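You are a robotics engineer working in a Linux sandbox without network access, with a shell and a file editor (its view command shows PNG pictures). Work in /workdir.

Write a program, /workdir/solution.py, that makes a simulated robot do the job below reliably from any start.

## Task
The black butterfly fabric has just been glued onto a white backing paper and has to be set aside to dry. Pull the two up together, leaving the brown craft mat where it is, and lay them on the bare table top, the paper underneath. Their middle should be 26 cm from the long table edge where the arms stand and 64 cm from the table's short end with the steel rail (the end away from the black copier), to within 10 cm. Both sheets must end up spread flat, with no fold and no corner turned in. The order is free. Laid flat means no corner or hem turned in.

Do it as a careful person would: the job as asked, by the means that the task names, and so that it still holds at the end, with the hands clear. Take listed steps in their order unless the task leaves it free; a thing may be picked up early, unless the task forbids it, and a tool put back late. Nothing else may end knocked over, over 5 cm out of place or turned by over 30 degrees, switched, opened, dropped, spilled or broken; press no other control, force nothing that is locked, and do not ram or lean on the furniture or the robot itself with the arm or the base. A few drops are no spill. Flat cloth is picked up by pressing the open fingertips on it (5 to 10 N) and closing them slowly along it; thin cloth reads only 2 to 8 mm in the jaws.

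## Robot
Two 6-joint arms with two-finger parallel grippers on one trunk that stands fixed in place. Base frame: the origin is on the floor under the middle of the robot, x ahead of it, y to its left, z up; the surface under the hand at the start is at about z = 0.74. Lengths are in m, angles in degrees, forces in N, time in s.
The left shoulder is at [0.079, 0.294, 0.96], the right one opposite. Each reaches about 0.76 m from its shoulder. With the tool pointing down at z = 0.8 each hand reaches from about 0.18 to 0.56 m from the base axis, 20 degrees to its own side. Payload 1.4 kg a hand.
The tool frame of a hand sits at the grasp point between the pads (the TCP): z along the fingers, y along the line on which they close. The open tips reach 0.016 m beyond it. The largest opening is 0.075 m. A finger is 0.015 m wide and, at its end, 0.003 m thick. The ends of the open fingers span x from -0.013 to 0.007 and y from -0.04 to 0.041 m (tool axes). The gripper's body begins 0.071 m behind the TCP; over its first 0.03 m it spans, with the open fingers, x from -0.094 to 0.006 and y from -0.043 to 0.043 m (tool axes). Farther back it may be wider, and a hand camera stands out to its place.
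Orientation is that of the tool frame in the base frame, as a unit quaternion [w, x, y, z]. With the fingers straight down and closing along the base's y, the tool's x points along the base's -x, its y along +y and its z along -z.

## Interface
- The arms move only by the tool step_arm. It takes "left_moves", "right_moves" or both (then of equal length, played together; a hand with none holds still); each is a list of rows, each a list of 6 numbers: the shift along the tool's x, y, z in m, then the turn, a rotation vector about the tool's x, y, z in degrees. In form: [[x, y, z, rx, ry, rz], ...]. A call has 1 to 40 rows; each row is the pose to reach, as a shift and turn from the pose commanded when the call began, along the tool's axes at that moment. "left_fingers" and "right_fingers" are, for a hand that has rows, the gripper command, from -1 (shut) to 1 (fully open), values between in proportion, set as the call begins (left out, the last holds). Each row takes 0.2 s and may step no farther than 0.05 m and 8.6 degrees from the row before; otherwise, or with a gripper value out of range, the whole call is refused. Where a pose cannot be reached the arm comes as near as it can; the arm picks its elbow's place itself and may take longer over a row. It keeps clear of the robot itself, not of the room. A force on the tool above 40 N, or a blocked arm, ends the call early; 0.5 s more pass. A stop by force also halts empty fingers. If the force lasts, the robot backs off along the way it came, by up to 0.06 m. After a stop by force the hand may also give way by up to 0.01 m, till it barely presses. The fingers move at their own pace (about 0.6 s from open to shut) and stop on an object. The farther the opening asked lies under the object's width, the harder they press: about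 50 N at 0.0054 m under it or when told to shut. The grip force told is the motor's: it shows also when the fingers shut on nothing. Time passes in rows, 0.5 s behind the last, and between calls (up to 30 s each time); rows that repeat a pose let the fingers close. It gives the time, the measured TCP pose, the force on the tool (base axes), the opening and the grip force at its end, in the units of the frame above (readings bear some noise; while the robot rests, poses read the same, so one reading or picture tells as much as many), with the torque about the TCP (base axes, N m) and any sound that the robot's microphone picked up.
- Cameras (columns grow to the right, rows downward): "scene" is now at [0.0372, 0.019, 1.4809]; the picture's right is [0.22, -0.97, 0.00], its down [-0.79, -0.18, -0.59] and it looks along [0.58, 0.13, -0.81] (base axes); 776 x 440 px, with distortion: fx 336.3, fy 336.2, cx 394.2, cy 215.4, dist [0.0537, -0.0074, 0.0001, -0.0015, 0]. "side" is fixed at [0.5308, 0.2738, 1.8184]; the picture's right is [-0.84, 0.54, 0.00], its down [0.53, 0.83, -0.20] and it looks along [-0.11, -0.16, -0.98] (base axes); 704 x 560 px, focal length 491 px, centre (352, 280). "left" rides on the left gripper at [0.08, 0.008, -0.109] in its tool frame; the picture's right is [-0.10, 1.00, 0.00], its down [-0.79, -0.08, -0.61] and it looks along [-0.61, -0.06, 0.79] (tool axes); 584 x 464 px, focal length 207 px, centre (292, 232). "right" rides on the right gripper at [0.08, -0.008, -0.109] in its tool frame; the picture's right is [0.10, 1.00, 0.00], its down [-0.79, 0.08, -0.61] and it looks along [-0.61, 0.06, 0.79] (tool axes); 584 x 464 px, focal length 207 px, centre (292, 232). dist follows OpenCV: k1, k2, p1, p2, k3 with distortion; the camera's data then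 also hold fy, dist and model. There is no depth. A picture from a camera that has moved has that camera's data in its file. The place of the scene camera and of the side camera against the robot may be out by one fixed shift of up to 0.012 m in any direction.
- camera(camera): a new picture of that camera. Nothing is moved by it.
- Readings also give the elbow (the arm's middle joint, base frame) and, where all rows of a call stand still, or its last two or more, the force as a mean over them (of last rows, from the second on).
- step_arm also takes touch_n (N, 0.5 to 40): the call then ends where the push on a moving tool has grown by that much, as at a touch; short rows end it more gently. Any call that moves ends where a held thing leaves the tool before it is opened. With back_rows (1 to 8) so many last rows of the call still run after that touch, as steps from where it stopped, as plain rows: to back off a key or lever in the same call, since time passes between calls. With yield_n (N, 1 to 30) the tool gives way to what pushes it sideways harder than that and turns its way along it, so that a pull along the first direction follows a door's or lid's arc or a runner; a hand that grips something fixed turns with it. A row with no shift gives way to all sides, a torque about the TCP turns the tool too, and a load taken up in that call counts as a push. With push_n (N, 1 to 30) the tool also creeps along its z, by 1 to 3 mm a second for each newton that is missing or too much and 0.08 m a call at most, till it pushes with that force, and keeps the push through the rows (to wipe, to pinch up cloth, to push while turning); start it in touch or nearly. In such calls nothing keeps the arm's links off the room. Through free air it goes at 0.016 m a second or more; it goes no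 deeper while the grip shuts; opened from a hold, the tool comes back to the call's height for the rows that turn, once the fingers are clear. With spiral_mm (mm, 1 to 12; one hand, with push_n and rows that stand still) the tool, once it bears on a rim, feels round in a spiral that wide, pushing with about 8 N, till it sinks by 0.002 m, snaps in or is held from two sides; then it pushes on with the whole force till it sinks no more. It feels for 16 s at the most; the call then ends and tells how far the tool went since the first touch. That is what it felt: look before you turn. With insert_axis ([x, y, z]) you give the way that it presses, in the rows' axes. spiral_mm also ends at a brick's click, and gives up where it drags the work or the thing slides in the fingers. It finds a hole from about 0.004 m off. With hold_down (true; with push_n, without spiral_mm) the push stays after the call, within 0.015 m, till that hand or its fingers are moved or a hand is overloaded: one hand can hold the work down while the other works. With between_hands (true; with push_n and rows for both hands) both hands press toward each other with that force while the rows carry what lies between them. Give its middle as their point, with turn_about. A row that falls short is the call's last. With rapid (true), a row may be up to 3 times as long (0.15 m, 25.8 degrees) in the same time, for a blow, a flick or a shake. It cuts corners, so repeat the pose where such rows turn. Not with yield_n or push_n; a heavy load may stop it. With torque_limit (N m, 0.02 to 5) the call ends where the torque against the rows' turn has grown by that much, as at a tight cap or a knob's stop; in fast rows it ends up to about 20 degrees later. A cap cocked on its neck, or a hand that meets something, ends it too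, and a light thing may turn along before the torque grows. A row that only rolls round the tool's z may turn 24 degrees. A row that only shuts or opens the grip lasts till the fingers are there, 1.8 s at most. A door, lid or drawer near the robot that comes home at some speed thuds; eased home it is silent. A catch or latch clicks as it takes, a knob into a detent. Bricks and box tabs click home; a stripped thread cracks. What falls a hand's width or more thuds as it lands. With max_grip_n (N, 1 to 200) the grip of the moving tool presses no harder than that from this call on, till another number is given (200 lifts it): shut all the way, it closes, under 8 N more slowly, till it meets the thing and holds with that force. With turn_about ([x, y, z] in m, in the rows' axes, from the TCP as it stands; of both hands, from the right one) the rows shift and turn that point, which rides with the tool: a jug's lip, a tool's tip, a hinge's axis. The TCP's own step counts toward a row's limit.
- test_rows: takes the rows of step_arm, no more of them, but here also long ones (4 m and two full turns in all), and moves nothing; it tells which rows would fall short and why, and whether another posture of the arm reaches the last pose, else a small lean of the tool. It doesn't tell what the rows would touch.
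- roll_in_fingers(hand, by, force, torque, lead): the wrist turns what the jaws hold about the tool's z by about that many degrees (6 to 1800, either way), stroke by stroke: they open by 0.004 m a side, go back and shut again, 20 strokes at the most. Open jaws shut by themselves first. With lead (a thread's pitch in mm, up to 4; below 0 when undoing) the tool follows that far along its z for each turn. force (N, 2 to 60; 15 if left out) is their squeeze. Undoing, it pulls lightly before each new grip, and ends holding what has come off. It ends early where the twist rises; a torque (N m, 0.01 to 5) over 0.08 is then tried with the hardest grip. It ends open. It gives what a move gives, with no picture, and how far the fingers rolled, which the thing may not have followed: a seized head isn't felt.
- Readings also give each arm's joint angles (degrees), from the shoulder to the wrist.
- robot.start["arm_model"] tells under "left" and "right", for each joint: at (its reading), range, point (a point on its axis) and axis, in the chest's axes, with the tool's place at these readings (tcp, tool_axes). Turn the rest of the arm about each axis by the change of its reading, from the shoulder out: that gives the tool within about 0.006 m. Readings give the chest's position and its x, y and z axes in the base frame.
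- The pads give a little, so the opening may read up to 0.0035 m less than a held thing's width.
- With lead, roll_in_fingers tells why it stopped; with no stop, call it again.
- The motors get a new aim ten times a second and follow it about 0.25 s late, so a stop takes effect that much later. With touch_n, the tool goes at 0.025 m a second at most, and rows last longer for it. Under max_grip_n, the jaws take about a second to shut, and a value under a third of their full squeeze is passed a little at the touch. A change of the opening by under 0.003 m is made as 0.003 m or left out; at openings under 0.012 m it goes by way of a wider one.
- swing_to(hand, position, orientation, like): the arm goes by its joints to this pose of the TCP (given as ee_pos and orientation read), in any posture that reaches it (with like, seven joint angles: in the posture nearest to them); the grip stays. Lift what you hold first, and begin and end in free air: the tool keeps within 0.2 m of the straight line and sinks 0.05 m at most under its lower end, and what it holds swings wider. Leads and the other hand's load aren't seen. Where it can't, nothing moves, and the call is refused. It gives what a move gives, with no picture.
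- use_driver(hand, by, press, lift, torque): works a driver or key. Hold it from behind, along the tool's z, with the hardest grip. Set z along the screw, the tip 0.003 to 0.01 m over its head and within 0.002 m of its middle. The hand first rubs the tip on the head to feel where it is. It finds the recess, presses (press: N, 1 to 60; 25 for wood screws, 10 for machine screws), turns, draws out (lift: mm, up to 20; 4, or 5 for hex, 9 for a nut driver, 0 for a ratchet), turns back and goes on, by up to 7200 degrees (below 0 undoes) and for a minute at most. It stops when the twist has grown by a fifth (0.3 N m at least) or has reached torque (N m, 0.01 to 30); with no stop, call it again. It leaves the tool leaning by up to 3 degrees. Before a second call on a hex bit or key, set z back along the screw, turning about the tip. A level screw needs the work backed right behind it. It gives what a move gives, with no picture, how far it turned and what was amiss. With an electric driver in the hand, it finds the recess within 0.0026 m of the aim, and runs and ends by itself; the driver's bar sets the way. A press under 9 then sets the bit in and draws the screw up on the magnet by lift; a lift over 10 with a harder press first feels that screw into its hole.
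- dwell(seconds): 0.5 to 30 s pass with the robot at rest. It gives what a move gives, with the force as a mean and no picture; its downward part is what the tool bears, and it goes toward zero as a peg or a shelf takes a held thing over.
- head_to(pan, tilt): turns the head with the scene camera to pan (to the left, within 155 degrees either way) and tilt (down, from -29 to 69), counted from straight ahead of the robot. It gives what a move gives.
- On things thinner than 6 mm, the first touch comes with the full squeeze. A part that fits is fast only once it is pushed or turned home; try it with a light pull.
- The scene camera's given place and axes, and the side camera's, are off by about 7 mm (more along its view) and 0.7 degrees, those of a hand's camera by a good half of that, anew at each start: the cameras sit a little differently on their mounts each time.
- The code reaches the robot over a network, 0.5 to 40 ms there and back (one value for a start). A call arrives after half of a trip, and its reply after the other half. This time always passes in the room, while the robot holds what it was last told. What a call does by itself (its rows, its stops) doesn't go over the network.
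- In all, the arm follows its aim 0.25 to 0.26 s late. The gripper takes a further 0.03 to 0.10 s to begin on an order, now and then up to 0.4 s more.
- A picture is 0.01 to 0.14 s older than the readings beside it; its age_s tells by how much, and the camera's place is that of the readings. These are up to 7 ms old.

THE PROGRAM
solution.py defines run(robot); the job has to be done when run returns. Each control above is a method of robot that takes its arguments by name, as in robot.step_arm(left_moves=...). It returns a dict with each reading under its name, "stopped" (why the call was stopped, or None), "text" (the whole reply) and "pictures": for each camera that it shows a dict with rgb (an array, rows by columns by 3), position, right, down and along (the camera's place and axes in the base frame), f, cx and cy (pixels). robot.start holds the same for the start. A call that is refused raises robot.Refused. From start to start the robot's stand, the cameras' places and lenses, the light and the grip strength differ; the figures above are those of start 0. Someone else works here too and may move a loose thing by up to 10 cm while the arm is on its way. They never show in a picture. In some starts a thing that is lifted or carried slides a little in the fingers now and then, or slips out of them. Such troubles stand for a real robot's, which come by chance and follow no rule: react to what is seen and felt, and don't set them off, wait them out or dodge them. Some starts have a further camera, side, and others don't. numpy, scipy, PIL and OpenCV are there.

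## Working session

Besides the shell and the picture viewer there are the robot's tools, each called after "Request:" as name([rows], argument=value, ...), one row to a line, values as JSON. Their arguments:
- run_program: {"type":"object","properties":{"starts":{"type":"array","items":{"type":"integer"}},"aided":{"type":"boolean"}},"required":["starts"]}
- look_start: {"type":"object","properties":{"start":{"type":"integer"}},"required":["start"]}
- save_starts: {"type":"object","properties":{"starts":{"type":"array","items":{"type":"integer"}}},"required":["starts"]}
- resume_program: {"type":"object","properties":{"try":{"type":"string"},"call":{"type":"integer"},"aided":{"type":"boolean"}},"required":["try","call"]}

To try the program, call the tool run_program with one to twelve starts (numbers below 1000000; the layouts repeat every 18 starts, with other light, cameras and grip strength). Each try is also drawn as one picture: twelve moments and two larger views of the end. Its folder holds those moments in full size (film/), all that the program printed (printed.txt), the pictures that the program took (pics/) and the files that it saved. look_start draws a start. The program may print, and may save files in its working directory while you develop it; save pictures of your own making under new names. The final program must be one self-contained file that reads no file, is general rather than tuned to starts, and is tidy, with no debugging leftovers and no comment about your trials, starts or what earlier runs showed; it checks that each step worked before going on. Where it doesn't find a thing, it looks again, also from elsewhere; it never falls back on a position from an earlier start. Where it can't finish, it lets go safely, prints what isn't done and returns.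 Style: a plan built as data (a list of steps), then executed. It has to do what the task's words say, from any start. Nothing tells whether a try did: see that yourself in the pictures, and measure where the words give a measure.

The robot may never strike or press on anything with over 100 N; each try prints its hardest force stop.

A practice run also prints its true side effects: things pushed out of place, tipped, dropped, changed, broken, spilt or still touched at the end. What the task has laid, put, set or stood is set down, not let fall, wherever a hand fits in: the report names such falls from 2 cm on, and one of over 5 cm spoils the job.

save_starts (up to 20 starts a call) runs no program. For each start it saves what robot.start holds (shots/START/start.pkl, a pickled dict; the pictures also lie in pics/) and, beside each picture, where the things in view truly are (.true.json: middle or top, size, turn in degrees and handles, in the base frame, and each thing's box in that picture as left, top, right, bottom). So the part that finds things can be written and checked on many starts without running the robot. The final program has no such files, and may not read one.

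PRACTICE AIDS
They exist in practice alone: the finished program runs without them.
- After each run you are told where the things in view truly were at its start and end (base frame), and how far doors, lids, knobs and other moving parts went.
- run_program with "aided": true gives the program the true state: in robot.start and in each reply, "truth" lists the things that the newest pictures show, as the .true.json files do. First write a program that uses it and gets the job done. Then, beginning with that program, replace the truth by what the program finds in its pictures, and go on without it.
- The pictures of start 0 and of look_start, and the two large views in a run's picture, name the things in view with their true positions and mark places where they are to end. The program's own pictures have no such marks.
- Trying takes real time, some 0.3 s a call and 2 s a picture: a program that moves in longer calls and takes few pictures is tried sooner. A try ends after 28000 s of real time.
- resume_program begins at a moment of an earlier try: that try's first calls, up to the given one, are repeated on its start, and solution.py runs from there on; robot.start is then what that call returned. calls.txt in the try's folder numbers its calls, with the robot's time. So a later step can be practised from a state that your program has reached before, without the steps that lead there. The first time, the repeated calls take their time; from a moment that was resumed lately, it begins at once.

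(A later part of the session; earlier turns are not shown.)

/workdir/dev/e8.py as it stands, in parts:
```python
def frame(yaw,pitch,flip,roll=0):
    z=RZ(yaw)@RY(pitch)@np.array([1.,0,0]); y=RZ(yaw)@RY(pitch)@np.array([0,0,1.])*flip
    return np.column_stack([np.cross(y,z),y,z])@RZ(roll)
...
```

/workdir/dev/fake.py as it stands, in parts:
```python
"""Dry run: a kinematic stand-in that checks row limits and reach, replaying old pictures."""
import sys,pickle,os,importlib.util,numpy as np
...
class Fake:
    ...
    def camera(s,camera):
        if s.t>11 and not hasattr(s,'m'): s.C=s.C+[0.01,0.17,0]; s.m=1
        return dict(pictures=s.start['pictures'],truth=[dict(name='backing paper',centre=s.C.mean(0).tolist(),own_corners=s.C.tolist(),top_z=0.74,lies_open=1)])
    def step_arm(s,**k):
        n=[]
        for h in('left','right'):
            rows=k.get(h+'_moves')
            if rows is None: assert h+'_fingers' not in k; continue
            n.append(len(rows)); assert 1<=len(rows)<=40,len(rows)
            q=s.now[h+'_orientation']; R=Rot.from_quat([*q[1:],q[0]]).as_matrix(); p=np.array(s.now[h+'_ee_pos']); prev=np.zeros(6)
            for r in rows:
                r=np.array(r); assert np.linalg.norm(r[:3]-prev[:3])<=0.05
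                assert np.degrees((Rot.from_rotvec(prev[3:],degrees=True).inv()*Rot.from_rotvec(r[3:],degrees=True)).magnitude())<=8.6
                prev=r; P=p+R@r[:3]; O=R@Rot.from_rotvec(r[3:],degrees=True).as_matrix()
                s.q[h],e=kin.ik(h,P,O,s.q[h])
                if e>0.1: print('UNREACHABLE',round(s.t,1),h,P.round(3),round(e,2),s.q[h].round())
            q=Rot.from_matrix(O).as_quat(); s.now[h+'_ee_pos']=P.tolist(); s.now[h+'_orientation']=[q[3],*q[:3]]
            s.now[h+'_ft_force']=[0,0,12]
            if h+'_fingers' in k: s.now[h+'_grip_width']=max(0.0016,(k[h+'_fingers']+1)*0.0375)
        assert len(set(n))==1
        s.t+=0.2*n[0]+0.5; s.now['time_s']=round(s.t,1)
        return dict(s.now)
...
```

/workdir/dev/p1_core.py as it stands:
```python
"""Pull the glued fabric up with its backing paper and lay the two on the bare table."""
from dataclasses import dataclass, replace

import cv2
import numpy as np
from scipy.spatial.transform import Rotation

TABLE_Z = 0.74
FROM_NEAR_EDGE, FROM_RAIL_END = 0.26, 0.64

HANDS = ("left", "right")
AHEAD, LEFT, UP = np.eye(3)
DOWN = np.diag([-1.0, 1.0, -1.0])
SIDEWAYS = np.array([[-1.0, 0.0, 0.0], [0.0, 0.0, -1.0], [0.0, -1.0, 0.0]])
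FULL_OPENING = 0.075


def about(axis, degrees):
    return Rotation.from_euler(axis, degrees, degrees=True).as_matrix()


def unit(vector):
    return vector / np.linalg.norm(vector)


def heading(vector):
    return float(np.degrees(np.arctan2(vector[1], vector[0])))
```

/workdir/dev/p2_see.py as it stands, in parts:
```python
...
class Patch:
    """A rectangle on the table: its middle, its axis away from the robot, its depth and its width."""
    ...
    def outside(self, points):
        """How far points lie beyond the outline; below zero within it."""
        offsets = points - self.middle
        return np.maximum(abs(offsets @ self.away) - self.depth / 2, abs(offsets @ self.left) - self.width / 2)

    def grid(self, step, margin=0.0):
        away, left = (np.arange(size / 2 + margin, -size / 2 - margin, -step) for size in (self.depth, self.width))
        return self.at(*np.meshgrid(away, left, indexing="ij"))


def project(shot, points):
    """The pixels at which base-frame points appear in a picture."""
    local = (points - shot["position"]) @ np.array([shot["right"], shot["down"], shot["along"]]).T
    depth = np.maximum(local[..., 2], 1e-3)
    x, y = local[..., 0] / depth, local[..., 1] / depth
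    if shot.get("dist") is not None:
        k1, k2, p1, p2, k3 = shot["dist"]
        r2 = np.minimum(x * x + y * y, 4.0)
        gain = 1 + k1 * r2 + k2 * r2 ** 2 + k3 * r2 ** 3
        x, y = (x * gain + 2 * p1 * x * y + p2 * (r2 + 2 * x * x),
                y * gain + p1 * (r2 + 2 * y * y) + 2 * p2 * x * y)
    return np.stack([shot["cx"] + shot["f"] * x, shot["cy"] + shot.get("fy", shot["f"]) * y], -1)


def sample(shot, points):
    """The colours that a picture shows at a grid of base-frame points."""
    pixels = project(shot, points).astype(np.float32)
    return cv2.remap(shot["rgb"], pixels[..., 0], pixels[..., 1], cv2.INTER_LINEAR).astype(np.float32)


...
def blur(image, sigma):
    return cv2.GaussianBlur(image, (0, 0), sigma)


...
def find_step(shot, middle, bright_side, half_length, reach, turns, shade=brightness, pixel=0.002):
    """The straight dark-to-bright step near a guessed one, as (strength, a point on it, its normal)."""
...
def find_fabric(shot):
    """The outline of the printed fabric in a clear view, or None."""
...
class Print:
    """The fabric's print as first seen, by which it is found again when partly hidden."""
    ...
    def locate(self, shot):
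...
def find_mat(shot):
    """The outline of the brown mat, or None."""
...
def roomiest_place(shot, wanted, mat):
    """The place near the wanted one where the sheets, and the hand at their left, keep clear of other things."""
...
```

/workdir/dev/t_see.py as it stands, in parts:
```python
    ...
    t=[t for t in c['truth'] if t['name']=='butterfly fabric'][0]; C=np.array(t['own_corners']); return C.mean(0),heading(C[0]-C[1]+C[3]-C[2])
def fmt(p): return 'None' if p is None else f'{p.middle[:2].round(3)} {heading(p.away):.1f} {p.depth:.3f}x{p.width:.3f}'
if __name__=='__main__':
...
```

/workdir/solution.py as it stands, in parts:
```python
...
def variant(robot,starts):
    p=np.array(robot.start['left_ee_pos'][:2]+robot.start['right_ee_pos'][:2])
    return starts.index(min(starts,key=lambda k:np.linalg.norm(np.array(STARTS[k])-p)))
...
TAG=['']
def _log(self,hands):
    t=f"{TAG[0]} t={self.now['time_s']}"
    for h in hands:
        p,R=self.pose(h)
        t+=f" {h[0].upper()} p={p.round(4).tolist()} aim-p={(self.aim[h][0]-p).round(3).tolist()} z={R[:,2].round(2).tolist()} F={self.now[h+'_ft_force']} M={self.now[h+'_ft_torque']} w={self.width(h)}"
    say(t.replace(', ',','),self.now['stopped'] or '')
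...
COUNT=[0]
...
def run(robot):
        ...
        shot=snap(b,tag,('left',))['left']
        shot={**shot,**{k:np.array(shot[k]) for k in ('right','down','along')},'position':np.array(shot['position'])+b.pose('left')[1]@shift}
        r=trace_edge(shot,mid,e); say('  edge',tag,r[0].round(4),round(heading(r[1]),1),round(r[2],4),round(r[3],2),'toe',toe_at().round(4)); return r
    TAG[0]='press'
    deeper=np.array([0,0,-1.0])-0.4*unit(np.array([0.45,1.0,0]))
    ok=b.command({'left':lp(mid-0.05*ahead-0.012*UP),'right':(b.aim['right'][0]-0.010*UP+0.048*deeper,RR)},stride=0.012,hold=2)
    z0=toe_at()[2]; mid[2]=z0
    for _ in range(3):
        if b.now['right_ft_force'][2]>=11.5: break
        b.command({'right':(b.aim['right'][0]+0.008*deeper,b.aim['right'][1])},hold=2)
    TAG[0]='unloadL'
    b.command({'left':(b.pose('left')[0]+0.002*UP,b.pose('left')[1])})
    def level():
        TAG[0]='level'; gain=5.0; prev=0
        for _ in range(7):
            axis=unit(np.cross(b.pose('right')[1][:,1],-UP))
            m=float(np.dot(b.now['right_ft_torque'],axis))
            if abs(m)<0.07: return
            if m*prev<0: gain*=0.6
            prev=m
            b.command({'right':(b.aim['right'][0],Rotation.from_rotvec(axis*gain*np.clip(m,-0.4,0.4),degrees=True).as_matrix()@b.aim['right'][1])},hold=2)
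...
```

```bash
cd /workdir && cat > dev/p3_edge.py <<'E'


# ---------------------------------------------------------------- seeing the hump

def onto_level(shot, points, height):
    rays = points - shot["position"]
    return shot["position"] + rays * ((height - shot["position"][2]) / rays[..., 2:])


def best_path(score, max_jump=3, bend_cost=0.02):
    """One column per row, smooth, with the highest total score."""
    jumps = np.arange(-max_jump, max_jump + 1)
    total, back = score[0], []
    for row in score[1:]:
        padded = np.pad(total, max_jump, constant_values=-np.inf)
        options = np.array([padded[max_jump + j:len(padded) - max_jump + j] - bend_cost * j * j for j in jumps])
        back.append(jumps[options.argmax(0)])
        total = options.max(0) + row
    path = [int(total.argmax())]
    for jump in back[::-1]:
        path.append(path[-1] + jump[path[-1]])
    return np.array(path[::-1])


def paleness(rgb):
    """High on white and on the table, low on black and on strong colours."""
    return np.log(rgb.min(2) + 10.0)


def edge_line(shot, middle, along):
    s, t = np.arange(-0.07, 0.0801, 0.002), np.arange(-0.04, 0.0401, 0.0005)
    found = []
    for turn in np.arange(-14.0, 14.1, 1.0):
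        way = about("z", turn) @ along
        out = np.cross(UP, way)
        pale = paleness(sample(shot, middle + s[:, None, None] * way + t[None, :, None] * out))
        pale = cv2.morphologyEx(pale, cv2.MORPH_OPEN, np.ones((3, 9)))
        step = np.clip(pale[:, 6:] - pale[:, :-6], -0.5, 1.0).mean(0)
        step = np.convolve(step, np.ones(5) / 5, "same")
        found.append((float(step.max()), middle + t[3 + step.argmax()] * out, way))
    return max(found, key=lambda line: line[0])


def find_hump(shot, middle, along):
    _, middle, along = edge_line(shot, middle, along)
    s, h = np.arange(-0.065, 0.0651, 0.001), np.arange(-0.008, 0.0281, 0.0005)
    pale = blur(paleness(sample(shot, middle + s[:, None, None] * along + h[None, :, None] * UP)), 0.7)
    above, below = np.roll(pale, -4, 1), np.roll(pale, 4, 1)
    score = np.clip(pale - above, 0, 0.8) + 2 * np.clip(pale - np.maximum(above, below), 0, 0.4)
    sharp = np.clip(pale[:, :-3] - pale[:, 3:] - 0.45, 0, 0.4)
    score -= 0.8 * np.pad(sharp.cumsum(1), ((0, 0), (5, 0)))[:, :-2]
    score[:, :4] = score[:, -4:] = -1
    height = h[best_path(score)]
    flanks = [np.flatnonzero(s < -0.035), np.flatnonzero(s > 0.035)]
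    low = np.concatenate([f[height[f] <= np.median(height[f])] for f in flanks])
    base = np.polyfit(s[low], height[low], 1)
    rise = np.convolve(height - np.polyval(base, s), np.ones(11) / 11, "same")
    at = s[rise >= 0.7 * rise.max()].mean()
    return onto_level(shot, middle + along * at + np.polyval(base, at) * UP, middle[2]), float(rise.max())


def camera_shift(shot, pose, width):
    y, z = width / 2 + np.arange(-0.012, 0.0141, 0.0005), np.arange(0.03, -0.0121, -0.0005)
    plane = np.stack(np.broadcast_arrays(0.007, y[None, :], z[:, None]), -1)
    grey = sample(shot, pose[0] + plane @ pose[1].T).mean(2)
    dark = grey < 0.5 * (np.percentile(grey, 5) + np.median(grey[:, y > width / 2]))
    labels = cv2.connectedComponents(dark.astype(np.uint8))[1]
    at_root = labels[-1, dark[-1] & (y > width / 2 - 0.003)]
    if len(at_root) == 0:
        return np.zeros(3)
    rows, columns = np.nonzero(labels == np.bincount(at_root).argmax())
    tip = rows <= rows.min() + 3
    shift = np.array([0.0, width / 2 + 0.0012 - y[columns[tip]].mean(), 0.016 - z[rows.min()]])
    return shift if np.linalg.norm(shift) < 0.009 else np.zeros(3)
E
cat > dev/p4_body.py <<'E'


# ---------------------------------------------------------------- moving the hands

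class Setback(Exception):
    """A step did not do what it was meant to."""


def opening(width):
    return float(np.clip(2 * width / FULL_OPENING - 1, -1, 1))


def offset(start, goal):
    """A pose, given as (position, axes), as shift and turn in the tool axes of another."""
    turn = Rotation.from_matrix(start[1].T @ goal[1]).as_rotvec(degrees=True)
    return np.r_[start[1].T @ (goal[0] - start[0]), turn]


def shifted(pose, shift):
    return pose[0] + shift, pose[1]


def rows_needed(start, goal, stride):
    step = offset(start, goal)
    return int(np.ceil(max(1, np.linalg.norm(step[:3]) / stride, np.linalg.norm(step[3:]) / 7.5)))


def between(start, goal, count):
    turn = Rotation.from_matrix(start[1].T @ goal[1]).as_rotvec()
    return [(start[0] + share * (goal[0] - start[0]), start[1] @ Rotation.from_rotvec(share * turn).as_matrix())
            for share in np.arange(1, count + 1) / count]


def pointing(hand, point, least_tilt=0.0):
    """Fingers down at a point, leaning outward as far as the reach calls for."""
    radius = (point - ARM_BASES[hand])[:2]
    tilt = np.clip((np.linalg.norm(radius) - 0.46) / 0.0036, least_tilt, 42)
    return about("z", heading(radius)) @ about("y", -tilt) @ DOWN


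def flat_jaws(yaw, pitch, skew=None):
    """The left hand pointing right and down, one pad over the other, both parallel to the sheets' left edge."""
    return about("z", yaw) @ about("x", pitch) @ about("z", SKEW if skew is None else skew) @ SIDEWAYS


def toe(width):
    """The leading corner of the left hand's lower fingertip, in its tool frame."""
    return np.array([0.006, width / 2 + 0.003, 0.016])


class Body:
    """The robot, moved by poses in the base frame. The arms are springs: an aim beyond a surface presses on it."""

    def __init__(self, robot):
        self.robot = robot
        self.now = dict(robot.start)
        self.aim = {hand: self.pose(hand) for hand in HANDS}

    def pose(self, hand):
        w, x, y, z = self.now[hand + "_orientation"]
        return np.array(self.now[hand + "_ee_pos"], float), Rotation.from_quat([x, y, z, w]).as_matrix()

    def width(self, hand):
        return self.now[hand + "_grip_width"]

    def toe(self):
        position, axes = self.pose("left")
        return position + axes @ toe(self.width("left"))

    def play(self, paths, hold=0, **options):
        for first in range(0, max(map(len, paths.values())), 32):
            part = {hand: path[first:first + 32] for hand, path in paths.items()}
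            for hand, path in part.items():
                options[hand + "_moves"] = [offset(self.aim[hand], pose).tolist() for pose in path + path[-1:] * hold]
            self.now.update(self.robot.step_arm(**options))
            for hand, path in part.items():
                self.aim[hand] = self.pose(hand) if self.now["stopped"] else path[-1]
            if self.now["stopped"]:
                raise Setback(f"a move was stopped ({self.now['stopped']})")

    def command(self, goals, stride=0.04, **options):
        """Take the aims of the hands straight to these poses."""
        count = max(rows_needed(self.aim[hand], goal, stride) for hand, goal in goals.items())
        self.play({hand: between(self.aim[hand], goal, count) for hand, goal in goals.items()}, **options)

    def move(self, goals, **options):
        """Take free hands to these poses, making up for what they trail their aims by."""
        self.aim.update({hand: self.pose(hand) for hand in goals})
        self.command(goals, **options)

    def follow(self, hand, poses, stride=0.04, **options):
        path = [self.pose(hand)]
        self.aim[hand] = path[0]
        for pose in poses:
            path += between(path[-1], pose, rows_needed(path[-1], pose, stride))
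        self.play({hand: path[1:]}, **options)

    def set_fingers(self, hand, width, hold=2):
        self.command({hand: self.aim[hand]}, hold=hold, **{hand + "_fingers": opening(width)})

    def let_up(self, hands, shift):
        """Stop pressing without sliding, then lift off."""
        self.command({hand: self.pose(hand) for hand in hands}, stride=0.02)
        self.command({hand: shifted(self.aim[hand], shift) for hand in hands}, stride=0.03)

    def picture(self, camera):
        shot = self.robot.camera(camera=camera)["pictures"][camera]
        return {**shot, "position": np.array(shot["position"], float)}
E
cat > dev/p5_job.py <<'E'


# ---------------------------------------------------------------- the job

WORK_AREA = Patch(np.array([0.55, 0.05, TABLE_Z]), AHEAD, 0.8, 1.4)
WORK_VIEWS = [(0, 58), (-15, 54), (15, 54), (0, 66)]
END_VIEWS = [(30, 50), (45, 42), (15, 46)]
ARM_BASES = {"left": np.array([0.06, 0.3, 0.0]), "right": np.array([0.06, -0.3, 0.0])}
PARKED = {"left": (np.array([0.13, 0.55, 1.0]), about("z", 30) @ DOWN), "right": (np.array([0.2, -0.5, 1.0]), DOWN)}

SKEW, SCOOP_PITCH, SCOOP_OPENING = 20.0, 28.0, 0.04
BITE, SQUEEZE = 0.016, 0.009
TOP = 0.36
# How the sheets hang from their edge: its height, the slope there, and the part of the width that they then span.
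DRAPE = np.array([[0.05, 38, 0.97], [0.12, 53, 0.87], [0.2, 65, 0.71], [0.26, 65, 0.58], [0.3, 65, 0.42],
                  [0.325, 65, 0.21], [0.36, 65, 0.12]])


class Job:
    def __init__(self, robot):
        self.robot, self.body = robot, Body(robot)
        self.pattern = self.sheets = self.mat = self.spot = self.goal = self.shot = None
        self.crest = self.level = self.lens_shift = self.grip = None

    # -- looking

    def view(self, pan, tilt):
        self.robot.head_to(pan=pan, tilt=tilt)
        return self.body.picture("scene")

    def park(self):
        self.body.move(PARKED, stride=0.048)

    def survey(self):
        self.park()
        for view in WORK_VIEWS:
            shot = self.view(*view)
            fabric, self.mat = find_fabric(shot), find_mat(shot)
            sharpness, near, away = find_step(shot, np.array([0.3, 0.3, TABLE_Z]), AHEAD, 0.3, 0.2,
                                              np.arange(-15, 15.1, 0.5))
            if fabric and self.mat and sharpness > 0.15:
                break
        else:
            raise Setback("the fabric, the mat or the table's edge is not to be seen")
        left = np.cross(UP, away)
        for end_view in END_VIEWS:
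            sharpness, end, _ = find_step(self.view(*end_view), near + 0.4 * away + 0.6 * left, -left, 0.35, 0.35,
                                          [-1, 0, 1])
            if sharpness > 0.1:
                break
        else:
            raise Setback("the table's end is not to be seen")
        self.robot.head_to(pan=view[0], tilt=view[1])
        self.spot = near + FROM_NEAR_EDGE * away + ((end - near) @ left - FROM_RAIL_END) * left
        self.goal = roomiest_place(shot, replace(fabric, middle=self.spot, away=away), self.mat)
        self.pattern, self.sheets, self.shot = Print(shot, fabric), fabric, shot

    def find_sheets(self):
        """Find the sheets anew, and tell how far they are from where they were last seen."""
        self.shot = self.body.picture("scene")
        found = self.pattern.locate(self.shot)
        for view in WORK_VIEWS:
            if found is None:
                self.shot = self.view(*view)
                found = self.pattern.locate(self.shot)
        if found is None:
            raise Setback("the fabric is not to be seen")
        moved, self.sheets = np.linalg.norm(found.left_edge - self.sheets.left_edge), found
        return moved

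    def hover(self, poses, **options):
        """Go to poses that depend on where the sheets lie, until they are seen to be still there."""
        for _ in range(4):
            self.body.move(poses(), stride=0.048, **options)
            if self.find_sheets() < 0.012:
                return
        raise Setback("the sheets keep moving")

    # -- sliding

    def mat_hold(self, shift):
        """A free place on the mat, best just right of the sheets, that they don't pass over."""
        points = self.mat.grid(0.004).reshape(-1, 3)
        room = np.min([-self.mat.outside(points), np.full(len(points), 0.03)]
                      + [self.sheets.outside(points - share * shift) for share in (0, 0.5, 1)], 0)
        best = self.sheets.at(0.0, -self.sheets.width / 2 - 0.035)
        return points[np.argmax(room - 0.03 * np.linalg.norm(points - best, axis=1))]

    def slide_to(self, destination):
        """Draw the sheets along under the shut left fingertips; where these bear on the mat, the right ones hold it."""
        def poses():
            sheets, shift = self.sheets, destination() - self.sheets.middle
            way = unit(shift)
            lead = min((sheets.depth / 2 - 0.04) / max(abs(way @ sheets.away), 1e-3),
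                       (sheets.width / 2 - 0.037) / max(abs(way @ sheets.left), 1e-3))
            points = {"left": sheets.middle + lead * way}
            if self.mat.outside(points["left"]) < 0.02:
                points["right"] = self.mat_hold(shift)
            return {hand: (point + 0.065 * UP, pointing(hand, point, 18 if hand == "left" else 0))
                    for hand, point in points.items()}

        body = self.body
        self.hover(poses, **{hand + "_fingers": -1 for hand in poses()})
        above = poses()
        body.move({hand: shifted(pose, -0.038 * UP) for hand, pose in above.items()})
        inward = -0.006 * unit((above["left"][0] - ARM_BASES["left"]) * [1, 1, 0])
        pressing = {"left": inward - 0.028 * UP, "right": -0.045 * UP}
        body.command({hand: shifted(body.aim[hand], pressing[hand]) for hand in above}, stride=0.012, hold=1)
        shift = destination() - self.sheets.middle
        body.command({"left": shifted(body.aim["left"], shift + 0.012 * unit(shift))}, stride=0.015, hold=1)
        body.let_up(above, 0.06 * UP)
        self.find_sheets()

    def edge_to_go(self):
        """How far the sheets' left edge is short of lying well out on the bare table."""
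        return 0.075 - (self.sheets.left_edge - self.mat.left_edge) @ self.mat.left

    def bring_edge_out(self):
        if self.edge_to_go() > 0.03:
            self.slide_to(lambda: self.sheets.middle + self.edge_to_go() * self.goal.left)
        if self.edge_to_go() > 0.03:
            raise Setback("the sheets' edge is still on the mat")

    # -- taking hold

    def scoop(self, point):
        axes = flat_jaws(heading(self.sheets.away), SCOOP_PITCH)
        return point - axes @ toe(SCOOP_OPENING), axes

    def set_hands_down(self):
        """Rest the left hand's lower finger on the table beside the edge; press the open right fingers on the fabric."""
        def poses(height=0.045):
            sheets = self.sheets
            axes = about("z", heading(sheets.away)) @ about("x", 30) @ about("z", 90) @ DOWN
            return {"left": self.scoop(sheets.left_edge + 0.05 * sheets.left - 0.01 * sheets.away + height * UP),
                    "right": (sheets.left_edge - 0.05 * sheets.left + (height + 0.015) * UP, axes)}

        body = self.body
        body.move({"left": shifted(poses()["left"], [-0.02, 0.04, 0.04]),
                   "right": (self.sheets.middle + [-0.02, -0.15, 0.13], about("z", 45) @ DOWN)},
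                  left_fingers=opening(SCOOP_OPENING), right_fingers=1, stride=0.048)
        self.hover(poses)
        body.move(poses(0.014), hold=1)
        self.lens_shift = camera_shift(body.picture("left"), body.pose("left"), body.width("left"))
        deeper = -UP - 0.4 * unit(body.aim["right"][0] * [1, 1, 0] - ARM_BASES["right"])
        body.command({"left": poses(-0.02)["left"], "right": shifted(body.aim["right"], 0.048 * deeper - 0.01 * UP)},
                     stride=0.012, hold=2)
        for _ in range(3):
            if body.pose("left")[0][2] - body.aim["left"][0][2] < 0.011:
                body.command({"left": shifted(body.aim["left"], -0.007 * UP)}, hold=1)
        self.level = body.toe()[2]
        body.command({"left": shifted(body.pose("left"), 0.002 * UP)})
        for _ in range(3):
            if body.now["right_ft_force"][2] < 11.5:
                body.command({"right": shifted(body.aim["right"], 0.008 * deeper)}, hold=2)
        if body.now["right_ft_force"][2] < 6:
            raise Setback("the right fingertips don't bear on the fabric")
        self.even_out_fingertips()

    def even_out_fingertips(self):
        """Roll the right hand until both of its fingertips bear alike."""
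        body, gain, last = self.body, 5.0, 0.0
        for _ in range(7):
            axis = unit(np.cross(UP, body.pose("right")[1][:, 1]))
            torque = float(np.dot(body.now["right_ft_torque"], axis))
            if abs(torque) < 0.07:
                return
            gain, last = gain * (0.6 if torque * last < 0 else 1), torque
            roll = Rotation.from_rotvec(axis * gain * np.clip(torque, -0.4, 0.4), degrees=True).as_matrix()
            body.command({"right": (body.aim["right"][0], roll @ body.aim["right"][1])}, hold=2)

    def see_hump(self):
        """Find the hump where it meets the edge, before the right fingers, and give its height."""
        body, sheets = self.body, self.sheets
        expected = sheets.left_edge + 0.01 * sheets.left
        expected += ((body.pose("right")[0] - expected) @ sheets.away) * sheets.away
        expected[2] = self.level
        shot = body.picture("left")
        shot["position"] += body.pose("left")[1] @ self.lens_shift
        self.crest, height = find_hump(shot, expected, sheets.away)
        stray = (self.crest - expected) @ sheets.away
        self.crest -= (stray - np.clip(stray, -0.015, 0.015)) * sheets.away
        return height

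    def raise_hump(self):
        """Shut the pressing fingers by a little, so that the sheets arch between them without a crease."""
        for squeeze in (SQUEEZE, SQUEEZE + 0.0035):
            self.body.set_fingers("right", FULL_OPENING - squeeze)
            height = self.see_hump()
            if height >= 0.009:
                return
        if height < 0.007:
            raise Setback("the edge did not arch")

    def slip_finger_under(self):
        body, sheets = self.body, self.sheets
        inward = about("z", 8) @ -sheets.left

        def step_to(depth, height, **options):
            body.move({"left": self.scoop(self.crest - 0.007 * sheets.away + depth * inward + height * UP)}, **options)

        step_to(-0.03, 0.003)
        step_to(-0.018, 0.0, hold=1)
        self.see_hump()
        for depth in (-0.006, 0.004, BITE):
            step_to(depth, -0.0025, stride=0.008, hold=1)
        if (body.toe() - self.crest) @ inward < BITE - 0.003:
            step_to(BITE, 0.0, hold=1)

    def holding(self):
        return self.body.width("left") > 0.0006

    def grip_edge(self):
        body, sheets = self.body, self.sheets
        body.let_up(["right"], 0.05 * UP - 0.02 * sheets.left)
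        self.body.now["dbg"] = 1
        body.command({"left": shifted(body.aim["left"], 0.006 * UP),
                      "right": (sheets.middle + [-0.12, -0.2, 0.2], about("z", 45) @ DOWN)}, stride=0.048)
        body.set_fingers("left", 0.0, hold=4)
        if not self.holding():
            raise Setback("the fingers shut on nothing")
        self.grip = (body.pose("left")[0] - sheets.middle) @ sheets.away

    # -- moving the sheets

    def draped(self, height, position, yaw):
        return np.r_[position[:2], self.level + height], flat_jaws(yaw, np.interp(height, DRAPE[:, 0], DRAPE[:, 1]))

    def pull_up(self):
        start, yaw = self.body.pose("left")[0], heading(self.sheets.away)
        top = np.array([min(start[0], 0.44), start[1], 0.0])
        self.body.follow("left", [self.draped(height, start + (top - start) * height / TOP, yaw)
                                  for height in DRAPE[DRAPE[:, 0] <= TOP, 0]], stride=0.03)
        if not self.holding():
            raise Setback("the sheets slipped out")

    def lay_down(self):
        goal, yaw = self.goal, heading(self.goal.away) + 2
        start, span = self.body.pose("left")[0], self.goal.width - 0.01
        end = goal.at(self.grip, goal.width / 2 - 0.016)
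        end[0] = min(end[0], 0.54)
        path = []
        for height, _, part in DRAPE[DRAPE[:, 0] < TOP][::-1]:
            to_go = (DRAPE[0, 2] - part) * span + 0.05 * (height - DRAPE[0, 0]) / TOP
            position = end - to_go * goal.left
            position[0] += (start[0] - end[0]) * np.clip((height - 0.2) / 0.16, 0, 1)
            path.append(self.draped(height, position, yaw))
        self.body.follow("left", path, stride=0.03, hold=1)
        if not self.holding():
            raise Setback("the sheets slipped out")

    def let_go(self):
        """Open a little, lower the edge on the lower finger, and draw that out with the hand steep."""
        body, gap = self.body, 0.018
        body.set_fingers("left", gap)
        under = np.r_[body.toe()[:2], self.level]
        for shift, pitch, stride in (([-0.004, 0.010, 0.008], 46, 0.012), ([-0.025, 0.036, 0.018], 60, 0.012),
                                     ([-0.06, 0.045, 0.10], 60, 0.04)):
            axes = flat_jaws(35, pitch, skew=0)
            body.move({"left": (under + shift - axes @ toe(gap), axes)}, stride=stride)

    def check(self):
        self.park()
        self.find_sheets()


PLAN = [Job.survey, Job.bring_edge_out, Job.set_hands_down, Job.raise_hump, Job.slip_finger_under, Job.grip_edge,
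        Job.pull_up, Job.lay_down, Job.let_go, Job.check]


def run(robot):
    job = Job(robot)
    for step in PLAN:
        try:
            getattr(job, step.__name__)()
        except Setback as why:
            print(step.__name__, why)
            job.body.let_up(HANDS, 0.08 * UP)
            job.check()
            return
E
cat > dev/dbg2.py <<'E'


# ======== development wrapper (not part of the final program)
import json,sys
from PIL import Image
STARTS={0: [0.3462, 0.1913, 0.308, -0.1279], 1: [0.3102, 0.1216, 0.2963, -0.1532], 2: [0.3117, 0.1158, 0.3587, -0.1635], 3: [0.3076, 0.1282, 0.3219, -0.0856], 4: [0.2518, 0.1014, 0.2883, -0.1674], 5: [0.3406, 0.1983, 0.3048, -0.1282], 6: [0.3368, 0.2046, 0.2664, -0.0712], 7: [0.3201, 0.0916, 0.3478, -0.1849], 8: [0.3539, 0.1766, 0.3601, -0.1622], 9: [0.3606, 0.1568, 0.2626, -0.0698], 10: [0.2533, 0.0993, 0.3516, -0.1774], 11: [0.2933, 0.1588, 0.2604, -0.0792], 12: [0.3566, 0.1711, 0.3597, -0.1598], 13: [0.2542, 0.096, 0.3344, -0.2075], 14: [0.3113, 0.1171, 0.3017, -0.1413], 15: [0.308, 0.1261, 0.3196, -0.0926], 16: [0.3629, 0.1574, 0.3452, -0.1933], 17: [0.3087, 0.1294, 0.3207, -0.0929]}
def which(robot):
    p=np.array(list(robot.start['left_ee_pos'][:2])+list(robot.start['right_ee_pos'][:2]))
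    return min(STARTS,key=lambda k:np.linalg.norm(np.array(STARTS[k])-p))
LOG=open('log.txt','w'); TAG=['']; COUNT=[0]; JOB=[None]
def say(*a): print(*a,file=LOG,flush=True)
def truth(tag,rep):
    for th in rep.get('truth') or []:
        if th['name']=='backing paper': say('  T',tag,th['centre'],str(th['own_corners']).replace(', ',','),'top',th['top_z'],'open',th['lies_open'])
_play=Body.play
def play(self,paths,**o):
    try: _play(self,paths,**o)
    finally:
        t=f"{TAG[0]} t={self.now['time_s']}"
        for h in paths:
            p,R=self.pose(h)
            t+=f" {h[0].upper()} p={p.round(4).tolist()} aim-p={(self.aim[h][0]-p).round(3).tolist()} z={R[:,2].round(2).tolist()} F={self.now[h+'_ft_force']} M={self.now[h+'_ft_torque']} w={self.width(h)}"+(f" toe={self.toe().round(4).tolist()}" if h=='left' else '')
        say(t.replace(', ',','),self.now['stopped'] or '')
Body.play=play
def picture(self,camera,tag=None):
    rep=self.robot.camera(camera=camera); shot=rep['pictures'][camera]; name=f'x{COUNT[0]:02d}_{tag or TAG[0]}_{camera}'; COUNT[0]+=1
    Image.fromarray(shot['rgb']).save(name+'.png')
    j=JOB[0]; extra={k:getattr(j,k,None) for k in ('level','lens_shift','crest')}
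    if j.sheets is not None: extra.update(edge=j.sheets.left_edge,away=j.sheets.away)
    json.dump({k:(v.tolist() if hasattr(v,'tolist') else v) for k,v in {**shot,**extra,**{k:v for k,v in self.now.items() if k.startswith(('left_','right_'))},'truth':rep.get('truth')}.items() if k!='rgb'},open(name+'.json','w'))
    truth(name,rep)
    return {**shot,'position':np.array(shot['position'],float)}
Body.picture=picture
AFTER={}
def wrap(name):
    f=getattr(Job,name)
    def g(self,*a,**k):
        JOB[0]=self; TAG[0]=name
        try: return f(self,*a,**k)
        except Setback as why: say('SETBACK',name,why); raise
        finally:
            for cam in AFTER.get(name,()):
                try: self.body.picture(cam,'after-'+name)
                except self.robot.Refused: pass
    g.__name__=name; setattr(Job,name,g)
def tell(name,what):
    f=getattr(Job,name)
    def g(self,*a,**k):
        r=f(self,*a,**k); say('  >',name,what(self,r)); return r
    g.__name__=name; setattr(Job,name,g)
def fmt(p): return f'{p.middle[:2].round(3)} {heading(p.away):.1f} {p.depth:.3f}x{p.width:.3f}'
tell('survey',lambda j,r:f'sheets {fmt(j.sheets)} mat {fmt(j.mat)} spot {j.spot.round(3)} goal {fmt(j.goal)}')
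tell('find_sheets',lambda j,r:f'{fmt(j.sheets)} moved {r:.3f}')
tell('see_hump',lambda j,r:f'crest {j.crest.round(4)} h {r} toe {j.body.toe().round(4)} right {j.body.pose("right")[0].round(4)} shift {j.lens_shift.round(4)}')
_run=run
def run(robot):
    setup(which(robot),robot)
    for n in [n for n in vars(Job) if n in STEP_NAMES]: wrap(n)
    _run(robot)
STEP_NAMES='survey bring_edge_out set_hands_down raise_hump slip_finger_under grip_edge pull_up lay_down let_go check settle recover'.split()
E
cat > dev/v15.py <<'E'
def setup(k,robot):
    global TOP,SKEW
    AFTER.update(set_hands_down=['left'],slip_finger_under=['left'],grip_edge=['left'],pull_up=['scene'],lay_down=['scene'])
    TOP=0.36 if k%2==0 else 0.2
    say('start',k,'TOP',TOP)
E
cat > dev/build.sh <<'E'
#!/bin/sh
cd /workdir/dev
cat p1_core.py p2_see.py p3_edge.py p4_body.py p5_job.py > ../solution.py
[ -n "$1" ] && cat dbg2.py $1 >> ../solution.py
exit 0
E
chmod +x dev/build.sh; sed -i '/self.body.now\["dbg"\] = 1/d' dev/p5_job.py
cat > dev/fake2.py <<'E'
"""Dry run: a kinematic stand-in that checks row limits and reach, replaying old pictures."""
import sys,os,importlib.util,glob,json,cv2,numpy as np
sys.path.insert(0,'/workdir/dev')
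from fake import Fake
def load(f):
    c=json.load(open(f[:-4]+'.json')); c.pop('truth',None); c['rgb']=cv2.imread(f)[...,::-1].copy(); return c
class F2(Fake):
    def __init__(s,k): super().__init__(k); s.k=k; s.stage='clear'; s.pan=0
    def head_to(s,pan,tilt): s.pan=pan; return s.now
    def camera(s,camera):
        tag='end' if s.pan>20 else s.stage
        return dict(pictures={camera:load(glob.glob(f'/workdir/runs/014_start{s.k}/x*_{tag if camera=="scene" else "aim"}_{camera}.png')[0])})
    def step_arm(s,**k):
        r=super().step_arm(**k); z=r['left_ee_pos']
        if s.stage=='clear' and z[2]<0.76 and z[1]>0: s.stage='slid'
        if s.stage=='slid' and z[2]<0.8 and z[1]>0.33: s.stage='final'
        return r
os.makedirs('/tmp/fake',exist_ok=True); os.chdir('/tmp/fake')
for k in sys.argv[1:]:
    spec=importlib.util.spec_from_file_location('sol','/workdir/solution.py'); m=importlib.util.module_from_spec(spec); sys.modules['sol']=m; spec.loader.exec_module(m)
    m.find_hump=lambda shot,mid,e,*a:(mid,0.012)
    f=F2(int(k)); m.run(f); print(k,'time',round(f.t,1))
E
dev/build.sh v15.py && python dev/fake2.py 0 1 2 4 && cut -c1-200 /tmp/fake/log.txt | head -70
```

```text
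0 time 49.6
1 time 48.0
2 time 50.2
4 time 50.4
start 4 TOP 0.36
survey t=2.5 L p=[0.13,0.55,1.0] aim-p=[0.0,-0.0,0.0] z=[0.0,-0.0,-1.0] F=[0,0,12] M=[0.01,0.03,-0.01] w=0.075 toe=[0.1046,0.5821,0.984] R p=[0.2,-0.5,1.0] aim-p=[0.0,0.0,0.0] z=[0.0,0.0,-1.0] F=[0,0,
  > survey sheets [ 0.472 -0.264] 0.3 0.310x0.335 mat [ 0.497 -0.256] 1.5 0.376x0.495 spot [0.567 0.216 0.74 ] goal [0.567 0.208] 0.5 0.310x0.335
bring_edge_out t=6.4 L p=[0.4709,-0.134,0.805] aim-p=[0.0,0.0,0.0] z=[0.43,-0.45,-0.79] F=[0,0,12] M=[0.01,0.03,-0.01] w=0.0016 toe=[0.4773,-0.1351,0.7887] R p=[0.4747,-0.4689,0.805] aim-p=[0.0,0.0,0.
  > find_sheets [ 0.472 -0.264] 0.3 0.310x0.335 moved 0.000
bring_edge_out t=7.1 L p=[0.4709,-0.134,0.767] aim-p=[0.0,0.0,0.0] z=[0.43,-0.45,-0.79] F=[0,0,12] M=[0.01,0.03,-0.01] w=0.0016 toe=[0.4772,-0.1351,0.7507] R p=[0.4747,-0.4689,0.767] aim-p=[0.0,0.0,0.
bring_edge_out t=8.6 L p=[0.4668,-0.1296,0.739] aim-p=[0.0,0.0,0.0] z=[0.43,-0.45,-0.79] F=[0,0,12] M=[0.01,0.03,-0.01] w=0.0016 toe=[0.4731,-0.1308,0.7227] R p=[0.4747,-0.4689,0.722] aim-p=[0.0,0.0,0
bring_edge_out t=11.7 L p=[0.4652,0.0455,0.739] aim-p=[0.0,-0.0,0.0] z=[0.43,-0.45,-0.79] F=[0,0,12] M=[0.01,0.03,-0.01] w=0.0016 toe=[0.4716,0.0444,0.7227] 
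bring_edge_out t=12.4 L p=[0.4652,0.0455,0.739] aim-p=[0.0,-0.0,0.0] z=[0.43,-0.45,-0.79] F=[0,0,12] M=[0.01,0.03,-0.01] w=0.0016 toe=[0.4716,0.0444,0.7227] R p=[0.4747,-0.4689,0.722] aim-p=[0.0,0.0,0
bring_edge_out t=13.5 L p=[0.4652,0.0455,0.799] aim-p=[0.0,-0.0,0.0] z=[0.43,-0.45,-0.79] F=[0,0,12] M=[0.01,0.03,-0.01] w=0.0016 toe=[0.4716,0.0444,0.7827] R p=[0.4747,-0.4689,0.782] aim-p=[0.0,0.0,0
  > find_sheets [ 0.479 -0.095] -1.7 0.310x0.335 moved 0.170
set_hands_down t=16.0 L p=[0.4552,0.1671,0.8533] aim-p=[0.0,0.0,0.0] z=[0.32,-0.84,-0.44] F=[0,0,12] M=[0.01,0.03,-0.01] w=0.04 toe=[0.4549,0.1628,0.825] R p=[0.4586,-0.2449,0.87] aim-p=[0.0,0.0,0.0] 
set_hands_down t=17.9 L p=[0.4752,0.1271,0.8133] aim-p=[0.0,0.0,0.0] z=[0.32,-0.84,-0.44] F=[0,0,12] M=[0.01,0.03,-0.01] w=0.04 toe=[0.4749,0.1228,0.785] R p=[0.482,0.0225,0.8] aim-p=[0.0,0.0,0.0] z=[
  > find_sheets [ 0.479 -0.095] -1.7 0.310x0.335 moved 0.000
set_hands_down t=18.8 L p=[0.4752,0.1271,0.7823] aim-p=[0.0,0.0,0.0] z=[0.32,-0.84,-0.44] F=[0,0,12] M=[0.01,0.03,-0.01] w=0.04 toe=[0.4749,0.1228,0.754] R p=[0.482,0.0225,0.769] aim-p=[0.0,0.0,0.0] z
set_hands_down t=20.9 L p=[0.4752,0.1271,0.7483] aim-p=[0.0,0.0,0.0] z=[0.32,-0.84,-0.44] F=[0,0,12] M=[0.01,0.03,-0.01] w=0.04 toe=[0.4749,0.1228,0.72] R p=[0.4668,0.0109,0.711] aim-p=[0.0,0.0,0.0] z
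set_hands_down t=21.8 L p=[0.4752,0.1271,0.7413] aim-p=[0.0,0.0,0.0] z=[0.32,-0.84,-0.44] F=[0,0,12] M=[0.01,0.03,-0.01] w=0.04 toe=[0.4749,0.1228,0.713] 
set_hands_down t=22.7 L p=[0.4752,0.1271,0.7343] aim-p=[0.0,0.0,0.0] z=[0.32,-0.84,-0.44] F=[0,0,12] M=[0.01,0.03,-0.01] w=0.04 toe=[0.4749,0.1228,0.706] 
set_hands_down t=23.6 L p=[0.4752,0.1271,0.7273] aim-p=[0.0,0.0,0.0] z=[0.32,-0.84,-0.44] F=[0,0,12] M=[0.01,0.03,-0.01] w=0.04 toe=[0.4749,0.1228,0.699] 
set_hands_down t=24.3 L p=[0.4752,0.1271,0.7293] aim-p=[0.0,0.0,0.0] z=[0.32,-0.84,-0.44] F=[0,0,12] M=[0.01,0.03,-0.01] w=0.04 toe=[0.4749,0.1228,0.701] 
raise_hump t=25.4 R p=[0.4668,0.0109,0.711] aim-p=[0.0,0.0,0.0] z=[0.01,0.5,-0.87] F=[0,0,12] M=[0.0,0.0,0.03] w=0.066 
  > see_hump crest [0.4688 0.0829 0.699 ] h 0.012 toe [0.4749 0.1228 0.701 ] right [0.4668 0.0109 0.711 ] shift [0. 0. 0.]
slip_finger_under t=26.1 L p=[0.4588,0.1172,0.7303] aim-p=[0.0,0.0,0.0] z=[0.32,-0.84,-0.44] F=[0,0,12] M=[0.01,0.03,-0.01] w=0.04 toe=[0.4585,0.113,0.702] 
slip_finger_under t=27.0 L p=[0.4601,0.1053,0.7273] aim-p=[0.0,0.0,0.0] z=[0.32,-0.84,-0.44] F=[0,0,12] M=[0.01,0.03,-0.01] w=0.04 toe=[0.4598,0.101,0.699] 
  > see_hump crest [0.4688 0.0829 0.699 ] h 0.012 toe [0.4598 0.101  0.699 ] right [0.4668 0.0109 0.711 ] shift [0. 0. 0.]
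slip_finger_under t=28.1 L p=[0.4615,0.0934,0.7248] aim-p=[0.0,0.0,0.0] z=[0.32,-0.84,-0.44] F=[0,0,12] M=[0.01,0.03,-0.01] w=0.04 toe=[0.4612,0.0891,0.6965] 
slip_finger_under t=29.2 L p=[0.4626,0.0835,0.7248] aim-p=[0.0,0.0,0.0] z=[0.32,-0.84,-0.44] F=[0,0,12] M=[0.01,0.03,-0.01] w=0.04 toe=[0.4623,0.0792,0.6965] 
slip_finger_under t=30.3 L p=[0.4639,0.0715,0.7248] aim-p=[0.0,0.0,0.0] z=[0.32,-0.84,-0.44] F=[0,0,12] M=[0.01,0.03,-0.01] w=0.04 toe=[0.4636,0.0672,0.6965] 
grip_edge t=31.0 R p=[0.4668,0.0109,0.711] aim-p=[0.0,0.0,0.0] z=[0.01,0.5,-0.87] F=[0,0,12] M=[0.0,0.0,0.03] w=0.066 
grip_edge t=31.9 R p=[0.4662,-0.0091,0.761] aim-p=[0.0,0.0,0.0] z=[0.01,0.5,-0.87] F=[0,0,12] M=[0.0,0.0,0.03] w=0.066 
grip_edge t=34.0 L p=[0.4639,0.0715,0.7308] aim-p=[0.0,0.0,0.0] z=[0.32,-0.84,-0.44] F=[0,0,12] M=[0.01,0.03,-0.01] w=0.04 toe=[0.4636,0.0672,0.7025] R p=[0.3586,-0.2949,0.94] aim-p=[-0.0,0.0,0.0] z=[
grip_edge t=35.5 L p=[0.4639,0.0715,0.7308] aim-p=[0.0,0.0,0.0] z=[0.32,-0.84,-0.44] F=[0,0,12] M=[0.01,0.03,-0.01] w=0.0016 toe=[0.4633,0.0582,0.7195] 
pull_up t=39.2 L p=[0.44,0.0715,1.059] aim-p=[0.0,-0.0,0.0] z=[0.33,-0.41,-0.85] F=[0,0,12] M=[0.01,0.03,-0.01] w=0.0016 toe=[0.4397,0.0678,1.0419] 
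lay_down t=43.5 L p=[0.54,0.3591,0.749] aim-p=[0.0,0.0,0.0] z=[0.37,-0.72,-0.58] F=[0,0,12] M=[0.01,0.03,-0.01] w=0.0016 toe=[0.5403,0.348,0.7355] 
let_go t=44.6 L p=[0.54,0.3591,0.749] aim-p=[0.0,0.0,0.0] z=[0.37,-0.72,-0.58] F=[0,0,12] M=[0.01,0.03,-0.01] w=0.018 toe=[0.5401,0.3531,0.729] 
let_go t=45.9 L p=[0.5396,0.3685,0.7268] aim-p=[0.0,0.0,0.0] z=[0.4,-0.57,-0.72] F=[0,0,12] M=[0.01,0.03,-0.01] w=0.018 toe=[0.5361,0.3631,0.707] 
let_go t=47.0 L p=[0.5214,0.3906,0.7369] aim-p=[0.0,0.0,0.0] z=[0.29,-0.41,-0.87] F=[0,0,12] M=[0.01,0.03,-0.01] w=0.018 toe=[0.5151,0.3891,0.717] 
let_go t=48.1 L p=[0.4864,0.3996,0.8189] aim-p=[0.0,0.0,0.0] z=[0.29,-0.41,-0.87] F=[0,0,12] M=[0.01,0.03,-0.01] w=0.018 toe=[0.4801,0.3981,0.799] 
check t=50.4 L p=[0.13,0.55,1.0] aim-p=[0.0,0.0,0.0] z=[-0.0,0.0,-1.0] F=[0,0,12] M=[0.01,0.03,-0.01] w=0.018 toe=[0.1188,0.5574,0.984] R p=[0.2,-0.5,1.0] aim-p=[0.0,0.0,0.0] z=[0.0,0.0,-1.0] F=[0,0,1
  > find_sheets [0.584 0.23 ] -0.5 0.310x0.335 moved 0.340
```

```bash
cd /workdir && python - <<'E'
p='dev/p5_job.py'; s=open(p).read()
s=s.replace('''deeper = -UP - 0.4 * unit(body.aim["right"][0] * [1, 1, 0] - ARM_BASES["right"])''','''deeper = np.array([-0.22, -0.38, -1.0])''')
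open(p,'w').write(s)
E
dev/build.sh v15.py && python dev/fake2.py 0
```

```text
0 time 49.6
```

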